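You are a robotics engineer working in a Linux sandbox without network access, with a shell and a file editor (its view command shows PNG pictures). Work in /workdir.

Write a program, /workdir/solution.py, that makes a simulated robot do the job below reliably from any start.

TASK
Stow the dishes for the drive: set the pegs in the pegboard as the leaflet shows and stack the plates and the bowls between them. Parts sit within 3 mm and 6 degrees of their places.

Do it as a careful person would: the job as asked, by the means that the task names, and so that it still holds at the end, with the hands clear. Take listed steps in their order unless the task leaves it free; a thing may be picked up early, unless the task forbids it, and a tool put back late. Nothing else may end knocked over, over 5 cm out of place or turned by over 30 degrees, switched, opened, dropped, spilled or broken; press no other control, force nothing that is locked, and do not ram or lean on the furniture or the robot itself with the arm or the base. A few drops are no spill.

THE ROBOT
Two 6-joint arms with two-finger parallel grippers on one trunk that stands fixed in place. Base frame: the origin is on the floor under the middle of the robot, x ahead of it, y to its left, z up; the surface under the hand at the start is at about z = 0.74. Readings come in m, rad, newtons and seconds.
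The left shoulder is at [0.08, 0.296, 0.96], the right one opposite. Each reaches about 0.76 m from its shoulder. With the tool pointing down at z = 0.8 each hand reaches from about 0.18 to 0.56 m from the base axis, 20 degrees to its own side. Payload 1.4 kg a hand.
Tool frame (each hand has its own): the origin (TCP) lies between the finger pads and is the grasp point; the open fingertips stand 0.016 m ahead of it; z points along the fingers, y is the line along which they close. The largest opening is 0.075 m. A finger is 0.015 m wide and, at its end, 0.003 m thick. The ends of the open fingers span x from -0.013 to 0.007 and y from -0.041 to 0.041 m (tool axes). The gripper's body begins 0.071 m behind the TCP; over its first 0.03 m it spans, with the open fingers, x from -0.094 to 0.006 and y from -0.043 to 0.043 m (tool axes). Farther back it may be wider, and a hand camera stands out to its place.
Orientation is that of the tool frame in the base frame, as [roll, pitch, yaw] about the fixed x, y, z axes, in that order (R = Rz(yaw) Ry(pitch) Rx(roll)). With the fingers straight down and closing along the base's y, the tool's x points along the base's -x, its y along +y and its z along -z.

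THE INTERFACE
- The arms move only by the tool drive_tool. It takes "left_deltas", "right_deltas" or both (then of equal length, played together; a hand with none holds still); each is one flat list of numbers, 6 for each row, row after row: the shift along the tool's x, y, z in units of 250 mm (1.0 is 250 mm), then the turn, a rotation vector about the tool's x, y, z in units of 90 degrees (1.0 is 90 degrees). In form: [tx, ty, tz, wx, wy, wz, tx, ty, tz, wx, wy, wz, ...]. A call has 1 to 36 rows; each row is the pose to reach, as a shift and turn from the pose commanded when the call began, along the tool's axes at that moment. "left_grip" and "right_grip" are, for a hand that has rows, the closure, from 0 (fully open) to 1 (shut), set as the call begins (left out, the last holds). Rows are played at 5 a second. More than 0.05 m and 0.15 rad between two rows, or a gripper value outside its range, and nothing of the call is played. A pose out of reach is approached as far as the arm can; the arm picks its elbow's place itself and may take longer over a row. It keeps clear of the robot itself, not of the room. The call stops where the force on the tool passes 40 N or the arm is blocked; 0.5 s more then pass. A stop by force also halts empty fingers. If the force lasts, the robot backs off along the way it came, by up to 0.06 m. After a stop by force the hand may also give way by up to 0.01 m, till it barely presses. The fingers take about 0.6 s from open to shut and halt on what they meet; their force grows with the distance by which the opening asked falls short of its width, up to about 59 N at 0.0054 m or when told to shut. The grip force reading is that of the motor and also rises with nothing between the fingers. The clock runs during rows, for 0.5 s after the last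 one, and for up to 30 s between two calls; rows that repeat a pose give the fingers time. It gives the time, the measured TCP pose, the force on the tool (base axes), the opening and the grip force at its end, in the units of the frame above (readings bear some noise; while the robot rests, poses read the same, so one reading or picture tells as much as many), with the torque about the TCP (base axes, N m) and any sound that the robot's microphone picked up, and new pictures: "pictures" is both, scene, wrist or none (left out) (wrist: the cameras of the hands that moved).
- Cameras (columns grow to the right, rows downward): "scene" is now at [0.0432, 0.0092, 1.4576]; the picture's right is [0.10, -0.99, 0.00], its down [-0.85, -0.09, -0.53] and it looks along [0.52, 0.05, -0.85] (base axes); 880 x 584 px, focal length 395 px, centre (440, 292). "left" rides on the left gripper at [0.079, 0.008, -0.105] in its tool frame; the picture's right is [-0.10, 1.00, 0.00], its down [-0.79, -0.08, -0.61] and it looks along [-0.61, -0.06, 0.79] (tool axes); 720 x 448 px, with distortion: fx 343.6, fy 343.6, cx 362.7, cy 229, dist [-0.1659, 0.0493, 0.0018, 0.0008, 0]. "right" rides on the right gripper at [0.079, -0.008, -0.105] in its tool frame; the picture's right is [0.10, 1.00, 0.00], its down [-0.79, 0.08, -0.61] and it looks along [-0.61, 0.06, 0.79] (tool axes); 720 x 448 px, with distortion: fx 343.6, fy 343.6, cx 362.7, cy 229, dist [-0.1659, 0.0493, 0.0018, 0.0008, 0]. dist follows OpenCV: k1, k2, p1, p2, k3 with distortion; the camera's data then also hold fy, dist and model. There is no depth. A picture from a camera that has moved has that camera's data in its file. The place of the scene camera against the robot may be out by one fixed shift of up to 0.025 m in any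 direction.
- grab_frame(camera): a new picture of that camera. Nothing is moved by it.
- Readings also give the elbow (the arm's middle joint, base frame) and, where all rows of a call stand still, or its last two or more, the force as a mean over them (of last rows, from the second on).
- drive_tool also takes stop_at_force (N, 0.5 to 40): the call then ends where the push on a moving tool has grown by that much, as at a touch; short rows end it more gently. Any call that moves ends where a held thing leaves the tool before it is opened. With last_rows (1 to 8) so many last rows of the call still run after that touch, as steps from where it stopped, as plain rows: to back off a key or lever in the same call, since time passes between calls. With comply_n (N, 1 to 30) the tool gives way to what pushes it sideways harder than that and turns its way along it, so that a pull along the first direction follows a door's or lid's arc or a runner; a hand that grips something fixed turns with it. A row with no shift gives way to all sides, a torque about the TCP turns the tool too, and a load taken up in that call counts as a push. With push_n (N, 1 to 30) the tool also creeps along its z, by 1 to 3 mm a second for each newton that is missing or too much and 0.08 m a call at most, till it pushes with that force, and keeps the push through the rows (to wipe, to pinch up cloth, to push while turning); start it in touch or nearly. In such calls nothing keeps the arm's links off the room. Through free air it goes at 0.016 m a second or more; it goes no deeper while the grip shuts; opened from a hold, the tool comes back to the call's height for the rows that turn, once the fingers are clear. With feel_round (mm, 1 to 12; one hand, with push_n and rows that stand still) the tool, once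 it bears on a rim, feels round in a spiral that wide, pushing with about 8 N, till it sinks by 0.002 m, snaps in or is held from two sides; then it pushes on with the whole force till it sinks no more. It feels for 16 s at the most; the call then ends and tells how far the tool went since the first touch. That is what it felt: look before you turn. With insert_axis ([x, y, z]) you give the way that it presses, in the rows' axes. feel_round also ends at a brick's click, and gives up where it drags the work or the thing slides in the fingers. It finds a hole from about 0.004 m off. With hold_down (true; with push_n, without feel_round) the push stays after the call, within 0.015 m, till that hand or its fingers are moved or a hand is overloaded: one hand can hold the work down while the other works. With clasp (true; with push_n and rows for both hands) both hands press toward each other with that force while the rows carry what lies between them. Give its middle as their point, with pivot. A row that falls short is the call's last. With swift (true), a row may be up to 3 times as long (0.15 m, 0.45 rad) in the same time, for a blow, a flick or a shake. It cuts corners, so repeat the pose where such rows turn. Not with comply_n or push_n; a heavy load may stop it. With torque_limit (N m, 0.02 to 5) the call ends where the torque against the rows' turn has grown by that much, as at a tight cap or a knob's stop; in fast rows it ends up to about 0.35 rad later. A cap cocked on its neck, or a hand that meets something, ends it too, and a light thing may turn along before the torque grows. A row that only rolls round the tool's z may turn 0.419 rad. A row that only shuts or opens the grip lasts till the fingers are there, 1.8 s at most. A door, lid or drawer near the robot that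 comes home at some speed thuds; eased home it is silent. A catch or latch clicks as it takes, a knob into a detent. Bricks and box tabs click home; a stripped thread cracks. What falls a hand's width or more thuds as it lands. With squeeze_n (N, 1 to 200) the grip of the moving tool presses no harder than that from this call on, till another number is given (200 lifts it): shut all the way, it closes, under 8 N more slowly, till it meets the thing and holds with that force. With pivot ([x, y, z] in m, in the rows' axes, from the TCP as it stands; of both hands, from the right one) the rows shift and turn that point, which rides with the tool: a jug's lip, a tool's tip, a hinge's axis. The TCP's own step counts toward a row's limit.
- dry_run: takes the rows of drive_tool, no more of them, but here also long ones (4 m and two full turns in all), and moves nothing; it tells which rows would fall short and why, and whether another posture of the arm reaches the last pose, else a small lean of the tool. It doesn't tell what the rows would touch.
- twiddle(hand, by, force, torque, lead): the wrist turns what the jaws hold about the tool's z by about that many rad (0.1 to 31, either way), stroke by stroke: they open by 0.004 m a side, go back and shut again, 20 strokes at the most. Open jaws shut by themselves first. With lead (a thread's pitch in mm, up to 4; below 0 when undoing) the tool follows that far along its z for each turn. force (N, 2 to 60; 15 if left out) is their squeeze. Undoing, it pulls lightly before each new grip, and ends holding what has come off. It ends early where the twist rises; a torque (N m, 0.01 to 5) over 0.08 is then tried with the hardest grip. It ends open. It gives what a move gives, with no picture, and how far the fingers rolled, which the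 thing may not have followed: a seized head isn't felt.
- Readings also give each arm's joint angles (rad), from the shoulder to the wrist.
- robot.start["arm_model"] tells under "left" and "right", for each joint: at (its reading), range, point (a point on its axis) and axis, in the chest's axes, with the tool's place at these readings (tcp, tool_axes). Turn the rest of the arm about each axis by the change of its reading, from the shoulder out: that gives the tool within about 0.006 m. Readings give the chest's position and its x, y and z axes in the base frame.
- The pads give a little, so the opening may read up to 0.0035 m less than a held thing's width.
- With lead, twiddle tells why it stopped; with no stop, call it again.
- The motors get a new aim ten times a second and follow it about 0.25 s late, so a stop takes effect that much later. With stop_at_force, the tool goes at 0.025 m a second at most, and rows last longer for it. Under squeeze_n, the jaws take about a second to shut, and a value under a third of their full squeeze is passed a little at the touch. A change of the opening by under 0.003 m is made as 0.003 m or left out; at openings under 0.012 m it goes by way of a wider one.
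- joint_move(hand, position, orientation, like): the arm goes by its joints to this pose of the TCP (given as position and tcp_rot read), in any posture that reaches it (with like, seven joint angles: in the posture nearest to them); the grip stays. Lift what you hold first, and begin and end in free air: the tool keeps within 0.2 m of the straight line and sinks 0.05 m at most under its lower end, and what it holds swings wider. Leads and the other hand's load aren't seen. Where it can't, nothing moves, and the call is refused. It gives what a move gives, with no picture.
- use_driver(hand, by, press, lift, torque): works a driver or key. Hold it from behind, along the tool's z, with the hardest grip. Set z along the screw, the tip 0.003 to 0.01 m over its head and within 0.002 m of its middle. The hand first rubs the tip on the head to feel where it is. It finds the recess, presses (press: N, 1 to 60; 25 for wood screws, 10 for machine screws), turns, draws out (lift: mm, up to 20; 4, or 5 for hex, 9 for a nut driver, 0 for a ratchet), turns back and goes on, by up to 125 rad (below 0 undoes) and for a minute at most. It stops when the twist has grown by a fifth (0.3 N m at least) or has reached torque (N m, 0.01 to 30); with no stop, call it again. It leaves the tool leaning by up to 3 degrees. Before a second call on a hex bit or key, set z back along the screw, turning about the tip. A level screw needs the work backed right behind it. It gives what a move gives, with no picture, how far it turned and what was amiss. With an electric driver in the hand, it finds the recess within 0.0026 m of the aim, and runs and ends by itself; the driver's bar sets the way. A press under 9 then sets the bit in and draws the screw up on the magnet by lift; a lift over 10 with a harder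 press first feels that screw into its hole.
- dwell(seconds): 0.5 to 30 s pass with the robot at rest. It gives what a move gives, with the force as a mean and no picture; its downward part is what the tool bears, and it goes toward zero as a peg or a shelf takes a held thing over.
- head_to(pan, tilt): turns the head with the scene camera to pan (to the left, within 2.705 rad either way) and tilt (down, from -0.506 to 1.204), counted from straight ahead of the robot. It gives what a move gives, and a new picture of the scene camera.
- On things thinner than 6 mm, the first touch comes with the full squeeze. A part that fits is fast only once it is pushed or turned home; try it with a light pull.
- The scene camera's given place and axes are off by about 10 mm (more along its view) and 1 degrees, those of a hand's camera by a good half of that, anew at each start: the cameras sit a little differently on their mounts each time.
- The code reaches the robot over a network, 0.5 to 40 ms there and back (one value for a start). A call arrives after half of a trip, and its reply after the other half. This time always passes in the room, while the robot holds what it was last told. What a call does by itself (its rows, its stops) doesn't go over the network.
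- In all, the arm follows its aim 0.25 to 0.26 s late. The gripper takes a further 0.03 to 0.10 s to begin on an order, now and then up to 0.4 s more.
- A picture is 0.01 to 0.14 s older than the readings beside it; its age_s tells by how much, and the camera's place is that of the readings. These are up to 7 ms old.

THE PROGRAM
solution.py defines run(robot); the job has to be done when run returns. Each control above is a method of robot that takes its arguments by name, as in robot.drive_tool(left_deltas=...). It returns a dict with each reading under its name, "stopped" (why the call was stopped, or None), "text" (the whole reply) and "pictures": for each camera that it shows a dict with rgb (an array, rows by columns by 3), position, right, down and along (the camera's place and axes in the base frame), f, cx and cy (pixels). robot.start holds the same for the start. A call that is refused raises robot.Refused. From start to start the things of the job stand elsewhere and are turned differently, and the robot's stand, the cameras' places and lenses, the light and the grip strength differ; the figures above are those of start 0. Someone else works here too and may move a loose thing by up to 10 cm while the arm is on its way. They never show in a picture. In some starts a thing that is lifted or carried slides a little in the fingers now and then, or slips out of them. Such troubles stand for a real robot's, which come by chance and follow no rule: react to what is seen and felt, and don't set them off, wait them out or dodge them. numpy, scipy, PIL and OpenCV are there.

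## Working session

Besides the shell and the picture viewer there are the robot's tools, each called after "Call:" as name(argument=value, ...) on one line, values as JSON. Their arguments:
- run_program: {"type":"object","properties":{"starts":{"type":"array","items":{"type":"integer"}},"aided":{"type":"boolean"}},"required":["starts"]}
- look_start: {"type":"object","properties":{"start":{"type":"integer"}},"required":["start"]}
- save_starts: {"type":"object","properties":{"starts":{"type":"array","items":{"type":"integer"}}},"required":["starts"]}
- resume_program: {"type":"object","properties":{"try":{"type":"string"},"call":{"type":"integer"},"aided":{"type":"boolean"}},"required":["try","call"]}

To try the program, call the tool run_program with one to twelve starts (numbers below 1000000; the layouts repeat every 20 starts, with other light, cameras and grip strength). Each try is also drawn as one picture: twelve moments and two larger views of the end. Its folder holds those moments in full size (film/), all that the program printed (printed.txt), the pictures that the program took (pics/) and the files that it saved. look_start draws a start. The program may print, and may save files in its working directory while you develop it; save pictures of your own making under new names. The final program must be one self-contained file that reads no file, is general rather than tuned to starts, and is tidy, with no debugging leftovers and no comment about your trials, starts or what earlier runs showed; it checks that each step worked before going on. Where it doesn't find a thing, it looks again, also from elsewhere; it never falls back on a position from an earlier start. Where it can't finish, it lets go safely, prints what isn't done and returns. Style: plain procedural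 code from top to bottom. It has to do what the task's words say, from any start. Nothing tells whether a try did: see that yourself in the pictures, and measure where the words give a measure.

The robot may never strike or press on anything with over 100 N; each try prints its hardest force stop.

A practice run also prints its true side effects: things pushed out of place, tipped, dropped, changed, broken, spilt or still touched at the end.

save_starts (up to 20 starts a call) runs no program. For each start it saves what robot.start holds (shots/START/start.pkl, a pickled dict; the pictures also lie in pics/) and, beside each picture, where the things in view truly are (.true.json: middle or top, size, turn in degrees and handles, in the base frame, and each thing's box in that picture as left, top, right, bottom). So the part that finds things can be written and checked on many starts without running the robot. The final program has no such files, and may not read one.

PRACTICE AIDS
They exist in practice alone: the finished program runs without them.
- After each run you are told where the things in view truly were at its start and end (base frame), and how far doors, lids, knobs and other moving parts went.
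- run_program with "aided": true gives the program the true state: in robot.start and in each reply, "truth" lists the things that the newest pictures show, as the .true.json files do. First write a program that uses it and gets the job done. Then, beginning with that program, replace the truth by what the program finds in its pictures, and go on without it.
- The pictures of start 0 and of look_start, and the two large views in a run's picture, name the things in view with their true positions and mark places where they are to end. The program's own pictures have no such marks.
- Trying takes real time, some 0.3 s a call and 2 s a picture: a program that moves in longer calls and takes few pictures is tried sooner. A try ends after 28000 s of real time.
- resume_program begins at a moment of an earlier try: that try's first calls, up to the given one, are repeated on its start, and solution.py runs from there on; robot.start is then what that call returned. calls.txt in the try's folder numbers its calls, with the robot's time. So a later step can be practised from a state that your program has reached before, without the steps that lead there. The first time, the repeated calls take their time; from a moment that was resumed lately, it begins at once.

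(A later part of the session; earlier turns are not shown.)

```bash
cd /workdir && cat src/50_travel.py src/55_survey.py src/60_calibration.py src/70_steps.py src/80_run.py
```

```text
# ---------------------------------------------------------------- travel

def travel(kit, arm, goal, opening=None):
    """Rise, cross at the lowest height that clears everything, and come down to the goal."""
    start, balls, cylinders = tool_pose(arm), hand_points(max(arm["opening"], opening or 0)), obstacles(kit)
    height = min(start[2, 3], goal[2, 3] + 0.05)
    if arm["held"]:
        load = thing_points(arm["held"]["kind"])
        balls = np.r_[balls, np.c_[apply(arm["held"]["hold"], load[:, :3]), load[:, 3]]]
    while True:
        ends = [shifted(pose, max(height - pose[2, 3], 0) * UP) for pose in (start, goal)]
        poses = [swing(arm, *ends, share) for share in np.linspace(0, 1, 20)]
        if height > 0.98 or all(clearance(pose, balls, cylinders) > 0.02 for pose in poses):
            break
        height += 0.008
    move(arm, (ends[0], 0.012), (ends[1], 0.03), opening=opening)
    move(arm, (goal, 0.012), rest=3)


def park(kit, arm):
    """Draw the arm back to its own side, out of the other's way and out of the scene camera's view."""
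    if not arm["parked"]:
        pose = tool_pose(arm)
        goal = hand_pose(arm_base(arm) * [1, 1, 0] + [0.12, 0.094 * arm["side"], 1.0], 0.65 * arm["side"], 0)
        move(arm, (shifted(pose, np.clip(0.92 - pose[2, 3], 0, 0.08) * UP), 0.02), (goal, 0.04))
        arm["parked"] = True


# ---------------------------------------------------------------- the survey

def scene_view(kit):
    picture = kit["robot"].grab_frame(camera="scene")["pictures"]["scene"]
    return make_view(picture, camera_pose(picture) @ kit["scene_fix"], kit["gains"])


def first_look(kit):
    """Find the board, and correct the scene camera's colours and its pose so that the board lies level on the table."""
    pan, tilt = kit["robot"].start["head pan, tilt"]
    for aside, down in ((0, 0), (0.3, -0.1), (-0.3, -0.1), (0, -0.3)):
        if aside or down:
            kit["robot"].head_to(pan=pan + aside, tilt=tilt + down)
        view = scene_view(kit)
        seen, count = find_board(view, frame([0.55, 0.05, BOARD_Z]), 0.05, 0.02)
        if count >= 29:
            kit["board"] = level(seen, BOARD_Z)
            kit["scene_fix"] = invert(view["pose"]) @ kit["board"] @ invert(seen) @ view["pose"]
            kit["gains"] = white_balance(view, seen)
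            return
    raise Trouble("the pegboard was not found")


def missing(kit, kind):
    if kind in PEG_LENGTH:
        return sum(node not in kit["pegs"] for node in PEG_NODES[kind])
    return DISH[kind]["count"] - kit["stacked"][kind]


def survey(kit):
    """Find the things that are not yet in their places."""
    view = scene_view(kit)
    seen, count = find_board(view, kit["board"], 0.01, 0.003)
    if count >= 8 and apart(seen, kit["board"]) > 0.006:
        kit["board"] = level(seen, BOARD_Z)
    kit["loose"] = []
    for kind in COLOUR:
        if kind in PEG_LENGTH:
            height, placed = HOLDER_Z, [node_pose(kit["board"], node) for node in kit["pegs"]]
        else:
            height, placed = TABLE_Z + DISH[kind]["height"], [stack_pose(kit, kind, 0)] * kit["stacked"][kind]
        found = find_upright(view, kind, np.r_[kit["board"][:2, 3] - [0.08, 0], height], (0.28, 0.52))
        found = [pose for pose in found if all(apart(pose, other) > 0.025 for other in placed)]
        kit["loose"] += [{"kind": kind, "pose": pose} for pose in found[:missing(kit, kind)]]
    sides = [kit["board"][1, 3] + way for way in (0.25, -0.25)] + [thing["pose"][1, 3] for thing in kit["loose"]]
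    kit["bounds"] = kit["board"][0, 3] + 0.18, max(sides) + 0.1, min(sides) - 0.06


# ---------------------------------------------------------------- calibration

def fingertip_places(opening):
    return np.array([FINGERTIP * [1, side, 1] + [0, side * opening / 2, 0] for side in (-1, 1)])


def find_fingertips(arm, views):
    """Pixels of the two open fingertips: the ends of what is dark in all the views."""
    brightest = np.max([view["rgb"][..., 0] for view in views], axis=0)
    tips = []
    for guess in project({**views[0], "pose": arm["mount"]}, fingertip_places(FULL_OPENING)):
        left, top = np.round(guess).astype(int) - 36
        window = cv2.resize(brightest[top:top + 72, left:left + 72], None, fx=4, fy=4, interpolation=cv2.INTER_LINEAR)
        dark, light = np.percentile(window, [3, 50])
        _, labels, boxes, _ = cv2.connectedComponentsWithStats((window < 0.6 * dark + 0.4 * light).astype(np.uint8))
        rows, columns = np.nonzero(labels == 1 + np.argmax(boxes[1:, 4]))
        end = rows < rows.min() + 12
        tips.append([left + (columns[end].mean() - 1.5) / 4, top + (rows.min() - 2) / 4])
    return np.array(tips)


def refit_arm(arm, view):
    """Fit the arm's errors to its sightings of the board and of its own fingertips. Returns the worst miss."""
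    spread = np.r_[[0.03, 0.015, 0.015, 0.035, 0.03, 0.035], [0.005] * 3, [0.008] * 3, [0.01, 0.015, 0.03], [0.02, 0.02, 0.003]]

    def misses(errors):
        mount = nudge(errors[6:12]) @ arm["mount"]
        return np.array([pose_error(true_forward(arm, q, errors)[0] @ mount @ seen, board) * [1, 1, 1, 0.25, 0.25, 0.25]
                         for q, seen, board in arm["sightings"]])

    def residuals(x):
        tips = np.zeros(0)
        if arm["tips"] is not None:
            mount = nudge((x * spread)[6:12]) @ arm["mount"]
            tips = project({**view, "pose": mount}, fingertip_places(FULL_OPENING)) - arm["tips"]
        return np.r_[misses(x * spread).ravel() / 0.001, tips.ravel() / 0.7, x]

    arm["errors"] = least_squares(residuals, arm["errors"] / spread, max_nfev=12).x * spread
    return np.linalg.norm(misses(arm["errors"]), axis=1).max()


def looking_pose(arm, target, height, yaw, tilt, roll=0.0):
    """A pose within reach from which the hand's camera sees the target above the fingers."""
    for more in np.arange(0, 0.8, 0.05):
        pose = hand_pose([0, 0, height], azimuth(arm, target) + yaw * arm["side"], tilt + more, roll * arm["side"])
        camera = pose @ arm["mount"]
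        ray = camera[:3, :3] @ [0, -0.3, 1]
        pose = shifted(pose, target[:3, 3] - camera[:3, 3] - ray * (target[2, 3] - camera[2, 3]) / ray[2])
        if strain(arm, pose) < 3:
            break
    return pose


def calibrate(kit, arm):
    """Look at the board in several postures and fit the arm's errors to what the hand's camera sees."""
    board, views = kit["board"], []
    arm["sightings"] = []
    for posture in ((0.95, 0, 0.15, 0), (0.91, 0.8, 0.1, -0.2), (0.89, 0.1, 0.5, 0), (0.9, -0.8, 0.1, 0.2), (0.89, -0.2, -0.05, -0.25)):
        move(arm, (looking_pose(arm, board @ frame([0, 0.04 * arm["side"], 0]), *posture), 0.035), rest=6, opening=FULL_OPENING)
        view = hand_view(arm)
        seen, count = find_board(view, board, 0.03, 0.05)
        views.append(view)
        if count >= 10:
            if not arm["sightings"]:
                arm["gains"] = arm["gains"] * white_balance(view, seen)
            arm["sightings"].append((arm["q"], invert(view["pose"]) @ seen, board))
            refit_arm(arm, view)
    arm["tips"] = find_fingertips(arm, views)
    if len(arm["sightings"]) < 3 or refit_arm(arm, view) > 0.008:
        raise Trouble(f"the {arm['name']} arm could not be calibrated")
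    arm["calibrated"] = True


# ---------------------------------------------------------------- taking and placing

def held_pose(arm, view):
    """Measure anew how the held thing sits in the hand, and return its pose."""
    kind, tool = arm["held"]["kind"], tool_pose(arm)
    guess = tool @ arm["held"]["hold"]
    pose, agreement = fit_body(view, kind, guess, guess, np.array([0.005, 0.005, 0.005, 0.05, 0.05, 1e-4]), (14, 7, 4, 2, 2))
    if agreement < 0.25:
        raise Trouble(f"the {NAME[kind]} is not seen in the hand")
    arm["held"]["hold"] = invert(tool) @ pose
    return pose


def board_from(kit, arm, view):
    """The board's pose as this arm reckons places in its present posture."""
    seen, count = find_board(view, kit["board"])
    if count < 5 or apart(seen, kit["board"]) > 0.015:
        raise Trouble("the board is not seen where it was")
    return seen


def take(kit, arm, way):
    """Find the thing with the hand's camera, grip it and lift it a little."""
    grip, kind, place = way["grip"], way["grip"]["kind"], way["take"]
    reach, rise = (0.016, 0.045) if kind in PEG_LENGTH else (0.04, 0.035)
    for _ in range(3):
        travel(kit, arm, shifted(place @ invert(grip["hold"]), rise * UP), grip["opening"])
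        found = find_upright(hand_view(arm), kind, place[:3, 3], (reach, reach))
        if not found:
            raise Trouble(f"the {NAME[kind]} is not where it was")
        shift = found[0][:3, 3] - place[:3, 3]
        place = shifted(place, shift)
        if np.linalg.norm(shift) < 0.012:
            break
    goal = place @ invert(grip["hold"])
    move(arm, (shifted(goal, (rise - 0.01) * UP), 0.006), (goal, 0.007))
    settle(arm, np.zeros(3), goal[:3, 3], 0.0012)
    set_fingers(arm, 0.0)
    if kind in PEG_LENGTH and abs(arm["opening"] - 0.0185) > 0.003:
        raise Trouble(f"the {NAME[kind]} was missed")
    arm["held"] = {"kind": kind, "hold": invert(tool_pose(arm)) @ place}
    kit["loose"] = [thing for thing in kit["loose"] if thing is not way["thing"]]
    move(arm, (shifted(tool_pose(arm), 0.02 * UP), 0.005), rest=0)


def over(arm, place, height):
    """The tool's pose from which a turn of the shoulder alone brings the held thing down to its place."""
    q = inverse(arm, place @ invert(arm["held"]["hold"]), arm["q"])[0]
    q[1] += height / true_forward(arm, q)[1][2, 1]
    return true_forward(arm, q)[0]


def lower(arm, point, height):
    """Bring a point of the tool to a height, or lightly onto what is in its way, and return where it got to.

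    The shoulder alone turns, which keeps the point on a known arc whatever the friction does.
    """
    way = np.sign(point_jacobian(arm, point)[0][2] - height)
    for attempt in range(4):
        place, jacobian = point_jacobian(arm, point)
        left = (place[2] - height) * way
        if attempt == 3 or left < 0.0015:
            return place[2]
        lag = easy_lag(arm)
        lag[1] = way * max(way * arm["lag"][1], arm["band"][1])
        count = int(left / 0.004) + 1
        play(arm, [arm["q"] + lag - np.eye(6)[1] * way * left / jacobian[2, 1] * (k + 1) / count for k in range(count)])


def line_up(kit, arm, spot, point, within):
    """Hover upright with a point of the held thing over a spot of the board, aimed by sight.

    Returns that point in the tool frame and the spot's place.
    """
    for _ in range(7):
        view = hand_view(arm)
        thing, target = held_pose(arm, view), board_from(kit, arm, view) @ frame(spot)
        tip = apply(arm["held"]["hold"], point)
        place, jacobian = point_jacobian(arm, tip)
        gap = target[:3, 3] - place
        miss = np.linalg.norm(gap - jacobian[:, 1] * gap[2] / jacobian[2, 1])
        if lean(invert(target) @ thing) > 0.04 or miss > 0.003 or not 0.003 < -gap[2] < 0.02:
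            goal = over(arm, frame(target[:3, 3], upright(thing, target[:3, 2])[:3, :3]) @ frame(-point), 0.011)
            move(arm, (shifted(goal, max(-gap[2] - 0.02, 0) * UP), 0.004), (goal, 0.004), rest=3)
        elif miss < within:
            break
        settle(arm, tip, target[:3, 3], 0.0006, hold_height=True)
    return tip, target[:3, 3]


def let_go(arm, opening, way_out):
    set_fingers(arm, opening)
    arm["held"] = None
    pose = shifted(tool_pose(arm), 0.02 * way_out)
    move(arm, (pose, 0.005), (shifted(pose, 0.025 * UP), 0.01), rest=3)


def check_place(kit, arm, kind, spot):
    """Make sure that the thing just released sits upright at its spot of the board."""
    view = hand_view(arm)
    target = board_from(kit, arm, view) @ frame(spot)
    pose, agreement = fit_body(view, kind, target, target, np.array([0.004, 0.004, 0.004, 0.07, 0.07, 1e-4]))
    if agreement < 0.3 or np.linalg.norm(pose[:3, 3] - target[:3, 3]) > 0.003 or lean(invert(target) @ pose) > 0.09:
        raise Trouble(f"the {NAME[kind]} does not sit in its place")


def set_peg(kit, arm, place, node):
    """Peck with the pin until it goes into its hole, and push the peg home."""
    kind = arm["held"]["kind"]
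    travel(kit, arm, over(arm, shifted(place, PIN_LENGTH * UP), 0.014))
    for _ in range(8):
        pin, mouth = line_up(kit, arm, hole_places(node), -PIN_LENGTH * UP, 0.0009)
        if lower(arm, pin, mouth[2] - 0.007) < mouth[2] - 0.004:
            break
        lower(arm, pin, mouth[2] + 0.009)
    else:
        raise Trouble(f"the {NAME[kind]} did not go into its hole")
    home = mouth - PIN_LENGTH * UP
    move(arm, (shifted(tool_pose(arm), home - 0.003 * UP - point_jacobian(arm, pin)[0]), 0.003), free=False)
    if point_jacobian(arm, pin)[0][2] > home[2] + 0.002:
        play(arm, [arm["q"] + pressing_lag(arm, pin, -4 * UP)])
    let_go(arm, 0.032, UP)
    check_place(kit, arm, kind, hole_places(node))
    kit["pegs"][node] = kind


def stack_dish(kit, arm, place):
    """Centre the dish between its pegs, lower it and let it go."""
    kind = arm["held"]["kind"]
    spot = stack_spot(kind, kit["stacked"][kind])
    gap = 0.005 if kit["stacked"][kind] else 0.0
    travel(kit, arm, shifted(place @ invert(arm["held"]["hold"]), 0.035 * UP))
    centre, target = line_up(kit, arm, spot + gap * UP, np.zeros(3), 0.001)
    lower(arm, centre, target[2] - 0.001)
    let_go(arm, 0.016, unit(UP - tool_pose(arm)[:3, 2]))
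    check_place(kit, arm, kind, spot)
    kit["stacked"][kind] += 1


def transfer(kit, arms, kind):
    """Bring one thing of a kind to its place."""
    nodes = [node for node in PEG_NODES.get(kind, []) if node not in kit["pegs"]]
    places = [node_pose(kit["board"], node) for node in nodes] or [stack_pose(kit, kind, kit["stacked"][kind])]
    way = plan(kit, arms, kind, places)
    arm = way["arm"]
    park(kit, arms[arm is arms[0]])
    take(kit, arm, way)
    if nodes:
        set_peg(kit, arm, way["put"], nodes[way["index"]])
    else:
        stack_dish(kit, arm, way["put"])


# ---------------------------------------------------------------- the job

def work(kit, arms):
    for kind in COLOUR:
        while missing(kit, kind):
            transfer(kit, arms, kind)
    for arm in arms:
        park(kit, arm)


def run(robot):
    arms = [make_arm(robot, "left"), make_arm(robot, "right")]
    kit = {"robot": robot, "scene_fix": np.eye(4), "gains": np.ones(3), "loose": [], "pegs": {}, "stacked": dict.fromkeys(DISH, 0)}
    for arm in arms:
        park(kit, arm)
    first_look(kit)
    survey(kit)
    for arm in arms[::-1]:
        park(kit, arms[arm is arms[0]])
        calibrate(kit, arm)
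    work(kit, arms)
```

```bash
cd /workdir && cat exp/trace.py exp/rec.py res.py res2.py cmp.py calls.py show.py fitshow.py dev.py a10.py; python3 lay.py
```

```text
# ---- tracing
def mm(x): return np.round(1000 * np.asarray(x, float), 1).tolist()
def dg(x): return np.round(np.degrees(np.asarray(x, float)), 1).tolist()
def snap(x):
    if isinstance(x, dict): return {k: snap(v) for k, v in x.items() if k not in ('robot', 'rgb', 'classes', 'balls')}
    if isinstance(x, (list, tuple)): return [snap(v) for v in x]
    return x
def wrap(name, say=None, before=None, keep=False):
    f = globals()[name]
    def g(*a, **k):
        if before: print(REC.n, name, before(*a, **k))
        if keep: note(name, args=snap(a), kit=snap(KIT.get('kit')), arms=snap(KIT.get('arms')))
        r = f(*a, **k)
        if say: print(REC.n, '  ', name, say(r, *a, **k))
        return r
    globals()[name] = g
KIT = {'arms': []}
wrap('make_arm', say=lambda r, *a: KIT['arms'].append(r))
wrap('first_look', before=lambda kit: KIT.update(kit=kit), say=lambda r, kit: (mm(kit['board'][:3, 3]), dg(heading(kit['board'])), kit['gains']))
wrap('survey', say=lambda r, kit: [(t['kind'][0], mm(t['pose'][:2, 3])) for t in kit['loose']], keep=True)
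wrap('refit_arm', say=lambda r, arm, v: (len(arm['sightings']), mm(r)))
wrap('calibrate', say=lambda r, kit, arm: (arm['name'], mm(arm['errors']), arm['gains']))
wrap('transfer', before=lambda kit, arms, kind: '======== %s t=%.0f real=%.0f' % (kind, REC.clock, _time.time() - REC.t0), keep=True)
wrap('plan', say=lambda w, *a: (w['arm']['name'], round(float(w['cost']), 1), mm(w['take'][:3, 3]), mm(w['put'][:3, 3]), dg(np.arcsin((w['put'] @ invert(w['grip']['hold']))[2, 0]))))
wrap('hand_view', say=None, keep=True)
wrap('find_board', say=lambda r, v, b, *a: (int(r[1]), None if r[0] is None else (mm(pose_error(r[0], b)[:3]), dg(pose_error(r[0], b)[3:]))))
wrap('find_upright', say=lambda r, v, kind, m, reach: [mm(p[:3, 3] - m) for p in r[:2]] if reach[0] < .2 else len(r))
wrap('held_pose', say=lambda r, arm, v: (mm(arm['held']['hold'][:3, 3]), 'axis', dg(r[:2, 2]), 'at', mm(r[:3, 3]), AG[0]))
AG = [0]
_fb = fit_body
def fit_body(v, kind, start, prior, *a):
    r = _fb(v, kind, start, prior, *a); AG[0] = round(float(r[1]), 2)
    if sys._getframe(1).f_code.co_name not in ('find_upright', 'held_pose'): print(REC.n, '   CHECK', mm((invert(prior) @ r[0])[:3, 3]), dg((invert(prior) @ r[0])[:2, 2]), AG[0])
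    return r
import sys
def resid(arm, point, target):
    p, J = point_jacobian(arm, point); d = target - p
    return mm((d - J[:, 1] * d[2] / J[2, 1])[:2]), mm(d[2])
wrap('settle', before=lambda arm, point, target, *a, **k: resid(arm, point, target), say=lambda r, arm, point, target, *a, **k: resid(arm, point, target))
wrap('lower', say=lambda r, arm, point, h: (mm(h), 'off', mm(r - h), mm(point_jacobian(arm, point)[0])))
wrap('set_fingers', say=lambda r, arm, o: (mm(arm['opening']), mm(arm['band'])))
wrap('let_go', before=lambda arm, *a: mm((tool_pose(arm) @ arm['held']['hold'])[:3, 3]), keep=True)
for _n in ('take', 'set_peg', 'stack_dish'): wrap(_n, keep=True)
main = run


# ---- development harness
import pickle, traceback, time as _time
np.set_printoptions(precision=4, suppress=True, linewidth=200)
NOTES = []
class Rec:
    def __init__(s, robot):
        s.r = robot; s.start = robot.start; s.Refused = robot.Refused; s.log = []; s.keep('start', {}, robot.start); s.n = 0; s.clock = 0; s.t0 = _time.time()
    def keep(s, name, kw, r):
        r = dict(r); r['pictures'] = {c: {k: v for k, v in p.items() if k != 'rgb'} | {'png': cv2.imencode('.png', np.asarray(p['rgb']), [cv2.IMWRITE_PNG_COMPRESSION, 1])[1]} for c, p in r.get('pictures', {}).items()}
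        s.log.append((name, kw, r))
    def __getattr__(s, name):
        def f(**kw):
            t = _time.time(); r = getattr(s.r, name)(**kw); r['real'] = _time.time() - t; s.keep(name, kw, r); s.n += 1; s.last = r; s.clock = r.get('time_s', s.clock)
            if r.get('stopped') or 'sound' in r.get('text', '') or 'heard' in r.get('text', ''): print(s.n, '!!', r.get('stopped'), [l for l in r['text'].split(chr(10)) if 'sound' in l or 'heard' in l])
            return r
        return f
def note(tag, **kw):
    NOTES.append((len(REC.log) - 1, tag, pickle.loads(pickle.dumps(kw))))
def bare(arm): return {k: v for k, v in arm.items() if k != 'robot'}
def truth(r, name): return [t for t in r['truth'] if t['name'] == name]
def run(robot):
    global REC
    REC = Rec(robot)
    try:
        main(REC)
    except Exception:
        print(traceback.format_exc()[-400:])
    finally:
        print('END t=%.0f real=%.0f' % (REC.clock, _time.time() - REC.t0)); pickle.dump((REC.log, NOTES), open('log.pkl', 'wb'))
# usage: res.py RUN N  -> writes exp/resume.py to go on from the N-th 'transfer' note of that run
import sys,base64
from dev import *
log,notes=pickle.load(open(f'runs/{sys.argv[1]}/log.pkl','rb'));d=[n for n in notes if n[1]=='transfer'][int(sys.argv[2])]
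open('exp/resume.py','w').write('''
STATE = __import__("pickle").loads(__import__("base64").b64decode(%r))
def main(robot):
    kit, arms = STATE['kit'], STATE['arms']; kit['robot'] = robot
    for arm in arms: arm['robot'] = robot; read_arm(arm, robot.start) if arm['name'] + '_position' in robot.start else None
    KIT.update(kit=kit, arms=arms)
    work(kit, arms)
'''%base64.b64encode(pickle.dumps(d[2])))
print('call',d[0],log[d[0]][0])
# usage: res2.py RUN CALL  -> STATE from the hand_view note before that grab_frame call
import sys,base64,pickle
log,notes=pickle.load(open(f'runs/{sys.argv[1]}/log.pkl','rb'));d=[n for n in notes if n[1]=='hand_view' and n[0]==int(sys.argv[2])-1][-1]
open('exp/state.py','w').write('''
STATE = __import__("pickle").loads(__import__("base64").b64decode(%r))
def restore(robot):
    kit, arms = STATE['kit'], STATE['arms']; kit['robot'] = robot
    for arm in arms: arm['robot'] = robot
    KIT.update(kit=kit, arms=arms)
    return kit, arms
'''%base64.b64encode(pickle.dumps(d[2])))
import sys
from dev import *
g,log,notes=setup(sys.argv[1]);globals().update(g)
for n in notes:
    if n[1]!='hand_view' or not n[2]['args'][0]['held'] or n[0]+1>=len(log):continue
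    i=n[0]+1
    if len(sys.argv)>2 and not int(sys.argv[2])<=i<=int(sys.argv[3]):continue
    v,arm,kit=view_of(g,log,notes,i);kind=arm['held']['kind'];h0=arm['held']['hold'];P=held_pose(arm,v);ag=fit_body(v,kind,P,P,np.ones(6)*1e-6,(2,))[1];B,c=find_board(v,kit['board']);T=log[i][2]['truth']
    if B is None: print(i,'no board');continue
    b=[t for t in T if 'pegboard' in t['name']];b=b[0] if b else b0;b0=b
    Bt=frame([*b['centre'][:2],.754],turn(np.radians(b['yaw']+90)*UP));W=Bt@invert(B)@P
    mid=apply(W,[0,0,(PEG_LENGTH[kind]-.011)/2 if kind in PEG_LENGTH else -DISH[kind]['height']/2+.0005]);t=min([t for t in T if kind in t['name']],key=lambda t:np.linalg.norm(t['centre']-mid))
    print(i,kind,c,'meas-true',np.round(1000*(mid-t['centre']),1),'tilt',np.round(np.degrees(lean(W)),1),t.get('tilt'),'ag %.2f'%ag,'pin',np.round(1000*(apply(invert(B)@P,[0,0,-.011])-hole_places(nearest_nodes(apply(invert(B)@P,[[0,0,-.011]]))[0][0])),1),'tool',np.round(1000*arm['held']['hold'][:3,3],1),np.round(np.degrees(arm['held']['hold'][:2,2]),1))
import sys
from dev import *
g,log,notes=setup(sys.argv[1]);h=sys.argv[2]
for i in range(int(sys.argv[3]),int(sys.argv[4])+1):
    n,kw,r=log[i]
    if n!='drive_tool':print(i,n);continue
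    d=np.array(kw.get(h+'_deltas',[0]*6)).reshape(-1,6)
    print(i,len(d),'last',np.round(d[-1,:3]*250,1),np.round(d[-1,3:]*90,1),kw.get(h+'_grip'),'p',r[h+'_position'],'F',r[h+'_force'],'q',r[h+'_joint angles'],r[h+'_gripper_width'],r['time_s'],(r['stopped'] or '')[:30])
import sys
from dev import *
g,log,notes=setup(sys.argv[1]);ims=[];lab=[]
cl='-c' in sys.argv
for a in sys.argv[2:]:
    if a=='-c':continue
    i=int(a);P=log[i][2]['pictures']
    if 'scene' in P: ims.append(P['scene']['rgb'][100:548,100:820]);lab.append(a);continue
    v,arm,kit=view_of(g,log,notes,i);ims.append(u8(v));lab.append(a)
    if cl: ims.append(PAL[v['classes']]);lab.append(a)
mont(ims,2 if len(ims)<5 else 3,'tmp/a.png',1 if len(ims)<5 else .8,lab)
import sys
from dev import *
g,log,notes=setup(sys.argv[1]);globals().update(g);ims=[]
for a in sys.argv[2:]:
    v,arm,kit=view_of(g,log,notes,int(a));kind=arm['held']['kind'];P=held_pose(arm,v)
    pts,nor,ed,w=(trace_peg if kind in PEG_LENGTH else trace_rim)(v,P,kind,2)
    px=project(v,apply(P,pts));c=np.int32(px.mean(0));o=np.maximum(c-75,0);S=4
    for base in (u8(v),PAL[v['classes']]):
        im=cv2.resize(base[o[1]:o[1]+150,o[0]:o[0]+150],None,fx=S,fy=S,interpolation=cv2.INTER_CUBIC)
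        for p,e,ww in zip(px,ed,w):
            cv2.circle(im,tuple(np.int32((p-o+.5)*S).tolist()),1,(0,255,0),-1)
            if ww>.25: cv2.circle(im,tuple(np.int32((e-o+.5)*S).tolist()),1,(255,0,0),-1)
        ims.append(im)
mont(ims,len(ims) if len(ims)<3 else 4,'tmp/a.png',1 if len(ims)<3 else .8)
import pickle,cv2,numpy as np,glob
from mont import mont
np.set_printoptions(precision=4,suppress=True,linewidth=200)
def load(d):
    log,notes=pickle.load(open(f'runs/{d}/log.pkl','rb'))
    for _,_,r in log:
        for p in r['pictures'].values(): p['rgb']=cv2.imdecode(p.pop('png'),1)
    return log,notes
def source(): return ''.join(open(f).read() for f in sorted(glob.glob('src/[0-8]*.py')))
def setup(run):
    g={};exec(source(),g);log,notes=load(run);return g,log,notes
def view_of(g,log,notes,i):
    """hand view for grab_frame at log index i, with its arm and kit"""
    n=[n for n in notes if n[1]=='hand_view' and n[0]==i-1][-1][2];arm=n['args'][0]
    v=g['make_view'](log[i][2]['pictures'][arm['name']],g['tool_pose'](arm)@g['nudge'](arm['errors'][6:12])@arm['mount'],arm['gains'],g['tool_pose'](arm) if arm['held'] else None)
    return v,arm,n['kit']
PAL=np.array([[255,0,255],[40,40,40],[255,255,255],[100,160,100],[220,190,100],[110,50,0],[255,120,0],[0,160,160]],np.uint8)
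def u8(v): return np.ascontiguousarray(np.clip(v['rgb'],0,255).astype(np.uint8))
from dev import *
exec(source())
import lay,time,sys
class R:pass
def setup(s):
    rb=R();rb.start=pickle.load(open(f'shots/{s}/start.pkl','rb'));arms=[make_arm(rb,n) for n in('left','right')];T=lay.things(s)
    b=[t for t in T if t['name']=='dish pegboard'][0];B=frame([*b['centre'][:2],.754],turn(np.radians(b['yaw']+90)*UP))
    kit={'board':B,'pegs':{},'stacked':{'plate':0,'bowl':0},'loose':[]}
    for k in COLOUR:
        z=HOLDER_Z if k in PEG_LENGTH else TABLE_Z+DISH[k]['height']
        kit['loose']+=[{'kind':k,'pose':frame([*t['centre'][:2],z])} for t in T if k in t['name']]
    P=np.array([t['pose'][:2,3] for t in kit['loose']]);kit['bounds']=(B[0,3]+.18,P[:,1].max()+.1,P[:,1].min()-.06)
    return kit,arms
def desc(w,kit):
    a=w['arm'];g=w['grip'];o=''
    for P,cy in((w['take'],obstacles(kit,w['thing'])),(w['put'],obstacles(kit,stacks=g['kind'] in PEG_LENGTH))):
        T=P@invert(g['hold']);q,m=inverse(a,T,np.array([0,.5,1.5,.8,1.57,0]))
        o+=' y%d c%d e%.1f%s'%(np.degrees(np.arctan2(-T[1,0],-T[0,0])),1000*clearance(T,g['balls'],cy),q[2],'!' if m>.001 else '')
    return '%s t%d %.0f'%(a['name'][0],np.degrees(np.arcsin(abs(T[2,0]))),w['cost'])+o
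if __name__=='__main__':
  for s in map(int,sys.argv[1:]):
    kit,arms=setup(s);t0=time.time();print('start',s)
    for k in COLOUR:
        out=[]
        try:
          for n in range(4 if k in PEG_LENGTH else DISH[k]['count']):
            nodes=[x for x in PEG_NODES.get(k,[]) if x not in kit['pegs']]
            w=plan(kit,arms,k,[node_pose(kit['board'],x) for x in nodes] or [stack_pose(kit,k,n)]);out.append(desc(w,kit))
            kit['loose']=[t for t in kit['loose'] if t is not w['thing']]
            if nodes: kit['pegs'][nodes[w['index']]]=k
            else: kit['stacked'][k]+=1
        except Trouble as e: out.append(str(e))
        print('  ',' | '.join(out))
    print(time.time()-t0)
0 B [0.53, 0.131] 1.0 H [0.362, 0.232] [0.373, -0.047] 8 P [[0.411, 0.399], [0.584, 0.402]] W [[0.385, -0.168], [0.542, -0.254], [0.589, -0.129]]
1 B [0.552, -0.03] -1.0 H [0.386, 0.086] [0.349, -0.192] 8 P [[0.404, 0.231], [0.596, 0.268]] W [[0.376, -0.312], [0.578, -0.414], [0.519, -0.28]]
2 B [0.501, 0.124] -3.0 H [0.359, 0.263] [0.353, -0.017] 8 P [[0.347, 0.437], [0.547, 0.438]] W [[0.342, -0.127], [0.418, -0.272], [0.487, -0.114]]
3 B [0.547, -0.046] 2.0 H [0.386, 0.088] [0.364, -0.191] 8 P [[0.399, 0.246], [0.677, 0.231]] W [[0.379, -0.308], [0.517, -0.42], [0.576, -0.286]]
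4 B [0.578, 0.104] -1.0 H [0.387, 0.233] [0.377, -0.047] 8 P [[0.423, 0.377], [0.615, 0.408]] W [[0.383, -0.145], [0.519, -0.262], [0.56, -0.136]]
5 B [0.624, 0.168] -7.0 H [0.47, 0.295] [0.427, 0.018] 8 P [[0.479, 0.48], [0.684, 0.474]] W [[0.442, -0.077], [0.583, -0.226], [0.598, -0.08]]
6 B [0.582, 0.03] -4.0 H [0.42, 0.175] [0.421, -0.105] 8 P [[0.433, 0.342], [0.63, 0.306]] W [[0.384, -0.275], [0.595, -0.354], [0.555, -0.226]]
7 B [0.521, 0.137] -1.0 H [0.35, 0.256] [0.37, -0.023] 8 P [[0.379, 0.413], [0.63, 0.4]] W [[0.331, -0.157], [0.505, -0.283], [0.495, -0.133]]
8 B [0.59, -0.025] -2.0 H [0.377, 0.127] [0.389, -0.152] 8 P [[0.389, 0.247], [0.59, 0.313]] W [[0.382, -0.305], [0.529, -0.41], [0.577, -0.276]]
9 B [0.518, -0.025] -1.0 H [0.327, 0.125] [0.35, -0.154] 8 P [[0.351, 0.278], [0.552, 0.272]] W [[0.404, -0.267], [0.44, -0.422], [0.543, -0.267]]
10 B [0.676, 0.056] 6.0 H [0.495, 0.224] [0.452, -0.053] 8 P [[0.521, 0.377], [0.727, 0.383]] W [[0.471, -0.194], [0.649, -0.322], [0.692, -0.193]]
11 B [0.532, 0.033] 4.0 H [0.361, 0.139] [0.338, -0.14] 8 P [[0.379, 0.326], [0.584, 0.306]] W [[0.326, -0.26], [0.48, -0.385], [0.581, -0.229]]
12 B [0.588, -0.045] 5.0 H [0.345, 0.087] [0.343, -0.193] 8 P [[0.407, 0.259], [0.623, 0.262]] W [[0.404, -0.285], [0.385, -0.43], [0.598, -0.306]]
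13 B [0.468, 0.076] -1.0 H [0.333, 0.192] [0.333, -0.088] 8 P [[0.318, 0.371], [0.506, 0.366]] W [[0.338, -0.183], [0.39, -0.332], [0.556, -0.209]]
14 B [0.568, 0.118] -1.0 H [0.358, 0.25] [0.392, -0.028] 8 P [[0.422, 0.456], [0.6, 0.395]] W [[0.393, -0.126], [0.46, -0.272], [0.648, -0.14]]
15 B [0.475, 0.01] 2.0 H [0.33, 0.139] [0.314, -0.14] 8 P [[0.371, 0.332], [0.597, 0.276]] W [[0.42, -0.251], [0.369, -0.387], [0.545, -0.235]]
16 B [0.534, -0.043] 4.0 H [0.386, 0.083] [0.373, -0.196] 8 P [[0.402, 0.269], [0.599, 0.227]] W [[0.41, -0.289], [0.504, -0.429], [0.602, -0.286]]
17 B [0.52, 0.117] -9.0 H [0.31, 0.235] [0.352, -0.042] 8 P [[0.349, 0.415], [0.551, 0.433]] W [[0.378, -0.139], [0.548, -0.282], [0.572, -0.134]]
18 B [0.456, 0.174] 10.0 H [0.246, 0.32] [0.265, 0.04] 8 P [[0.318, 0.495], [0.503, 0.493]] W [[0.291, -0.075], [0.326, -0.228], [0.497, -0.088]]
19 B [0.621, 0.085] -5.0 H [0.402, 0.233] [0.451, -0.043] 8 P [[0.457, 0.358], [0.643, 0.361]] W [[0.503, -0.189], [0.557, -0.34], [0.663, -0.193]]
```

View /workdir/start0/pics/000_scene.png

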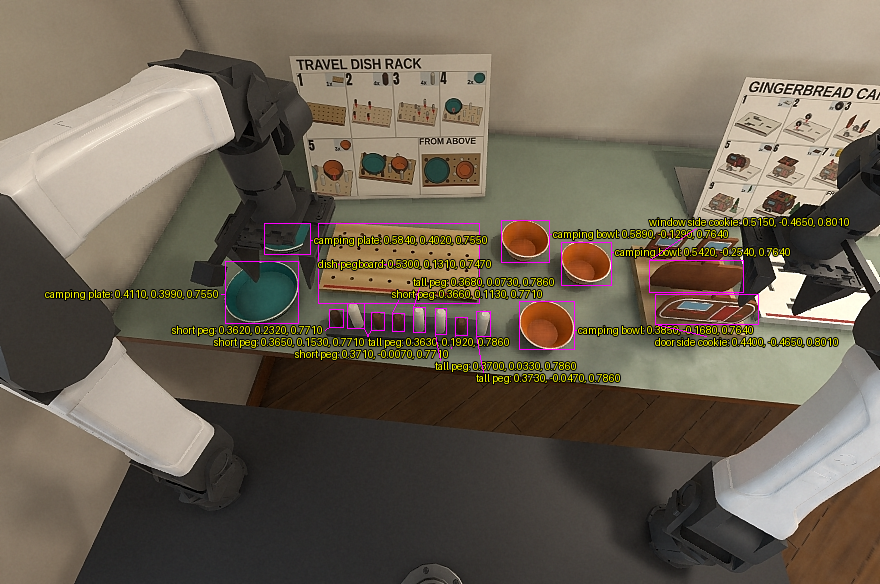

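```bash
cd /workdir && grep -v find_board runs/014_start13/printed.txt | cut -c1-150 | tail -75; nproc; free -g | head -2
```

```text
77    CHECK [0.3, -0.3, -0.1] [0.1, -0.1] 0.8
77 transfer ======== short t=124 real=192
77    plan ('left', 1.7, [327.8, 197.2, 756.0], [406.2, 221.7, 754.0], -10.0)
80    find_upright [[0.8, 2.2, -1.3], [2.0, 3.5, 0.2]]
81 settle ([1.4, 0.6], -0.1)
81    settle ([1.4, 0.6], -0.1)
83    set_fingers (18.9, [4.9, 23.0, 15.4, 15.6, 14.0, 14.5])
87    held_pose ([2.4, -0.1, 33.9], 'axis', [-1.6, 0.5], 'at', [410.4, 219.5, 781.5], 0.49)
88 settle ([0.1, 0.3], -11.5)
88    settle ([0.1, 0.3], -11.5)
89    held_pose ([2.4, -0.1, 33.7], 'axis', [-1.8, 0.5], 'at', [412.1, 221.0, 776.6], 0.53)
91    lower (747.0, 'off', 0.2, [405.6, 222.7, 747.2])
92 let_go [406.5, 222.7, 754.5]
94    set_fingers (31.8, [4.9, 21.5, 14.9, 15.6, 14.0, 14.5])
96    CHECK [-0.0, -0.0, 0.5] [0.1, -0.0] 0.88
96 transfer ======== short t=154 real=232
96    plan ('left', 0.5, [327.5, 116.8, 756.0], [403.6, 101.8, 754.0], -10.0)
99    find_upright [[-0.4, -0.9, 0.2], [0.6, -2.0, 0.5]]
100 settle ([-0.1, 0.1], -2.2)
103    settle ([-0.6, -0.3], 0.9)
105    set_fingers (18.9, [4.9, 22.0, 15.5, 15.5, 14.0, 14.5])
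109    held_pose ([2.7, 0.0, 33.3], 'axis', [-1.8, 1.2], 'at', [408.9, 98.1, 780.1], 0.51)
109 settle ([-0.6, -0.8], -14.3)
110    settle ([-0.4, 0.3], -14.2)
111    held_pose ([2.7, 0.0, 33.3], 'axis', [-1.7, 1.5], 'at', [408.7, 97.1, 780.1], 0.5)
111 settle ([-0.7, -0.7], -14.2)
113    settle ([0.0, 0.7], -14.2)
114    held_pose ([2.7, 0.0, 33.2], 'axis', [-1.6, 1.9], 'at', [407.9, 95.8, 780.1], 0.52)
115 settle ([-0.3, -0.5], -12.9)
115    settle ([-0.3, -0.5], -12.9)
116    held_pose ([2.7, 0.0, 33.2], 'axis', [-1.6, 1.4], 'at', [407.9, 97.2, 778.8], 0.53)
117    lower (747.8, 'off', 0.5, [401.8, 101.1, 748.3])
118 let_go [402.7, 100.6, 754.9]
120    set_fingers (31.8, [4.9, 21.6, 15.1, 14.9, 14.0, 14.5])
122    CHECK [0.0, 0.3, 0.7] [-0.3, 0.1] 0.92
122 transfer ======== tall t=186 real=281
122    plan ('left', 0.4, [327.9, 37.0, 755.8], [521.8, 19.2, 754.0], -30.0)
125    find_upright [[-0.6, 0.5, 0.6], [-0.7, 0.7, 0.7]]
126 settle ([0.9, 1.0], -0.3)
127    settle ([0.1, 0.2], -0.4)
129    set_fingers (18.9, [4.9, 21.6, 15.6, 15.2, 14.0, 14.5])
133    held_pose ([22.9, 0.1, 54.6], 'axis', [-1.2, 0.2], 'at', [527.3, 14.5, 780.6], 0.5)
133 settle ([-2.9, 0.0], -14.2)
136    settle ([-0.5, 0.1], -13.3)
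137    held_pose ([23.4, 0.2, 53.4], 'axis', [0.6, -0.8], 'at', [523.8, 15.2, 780.5], 0.52)
137 settle ([1.2, -1.0], -13.6)
138    settle ([-0.1, 0.1], -14.3)
139    held_pose ([23.1, 0.1, 54.7], 'axis', [0.5, -0.6], 'at', [526.0, 13.4, 780.2], 0.46)
139 settle ([-1.4, 0.8], -13.1)
143    settle ([-0.3, 0.1], -12.0)
144    held_pose ([23.4, 0.1, 54.0], 'axis', [1.4, -1.3], 'at', [524.1, 14.6, 779.6], 0.46)
146    lower (748.9, 'off', -1.3, [520.1, 17.1, 747.6])
147 let_go [521.1, 16.7, 754.1]
149    set_fingers (31.8, [4.9, 22.9, 18.2, 17.6, 14.0, 14.5])
151    CHECK [0.2, -0.2, -0.7] [0.8, -0.5] 0.77
151 transfer ======== tall t=224 real=341
151    plan ('left', 0.1, [328.1, -3.0, 755.8], [480.1, -59.9, 754.0], -25.0)
154    find_upright [[-1.6, 0.2, 1.2]]
155 settle ([1.3, -1.6], 1.0)
156    settle ([-0.3, -0.7], 0.3)
158    set_fingers (18.9, [4.9, 22.9, 19.1, 18.4, 14.0, 14.5])
162    held_pose ([18.8, -0.7, 54.5], 'axis', [-0.5, 0.6], 'at', [484.5, -63.3, 780.7], 0.55)
165    lower (749.2, 'off', -4.3, [478.0, -59.3, 744.9])
166 let_go [478.6, -58.6, 756.1]
168    set_fingers (31.6, [4.9, 24.9, 19.1, 18.4, 14.0, 14.5])
   check_place(kit, arm, kind, hole_places(node))
    ~~~~~~~~~~~^^^^^^^^^^^^^^^^^^^^^^^^^^^^^^^^^^^
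  File "solution.py", line 1031, in check_place
    target = board_from(kit, arm, view) @ frame(spot)
             ~~~~~~~~~~^^^^^^^^^^^^^^^^
  File "solution.py", line 948, in board_from
    raise Trouble("the board is not seen where it was")
<run_path>.Trouble: the board is not seen where it was

END t=251 real=382
2
               total        used        free      shared  buff/cache   available
Mem:               3           0           3           0           0           3
```

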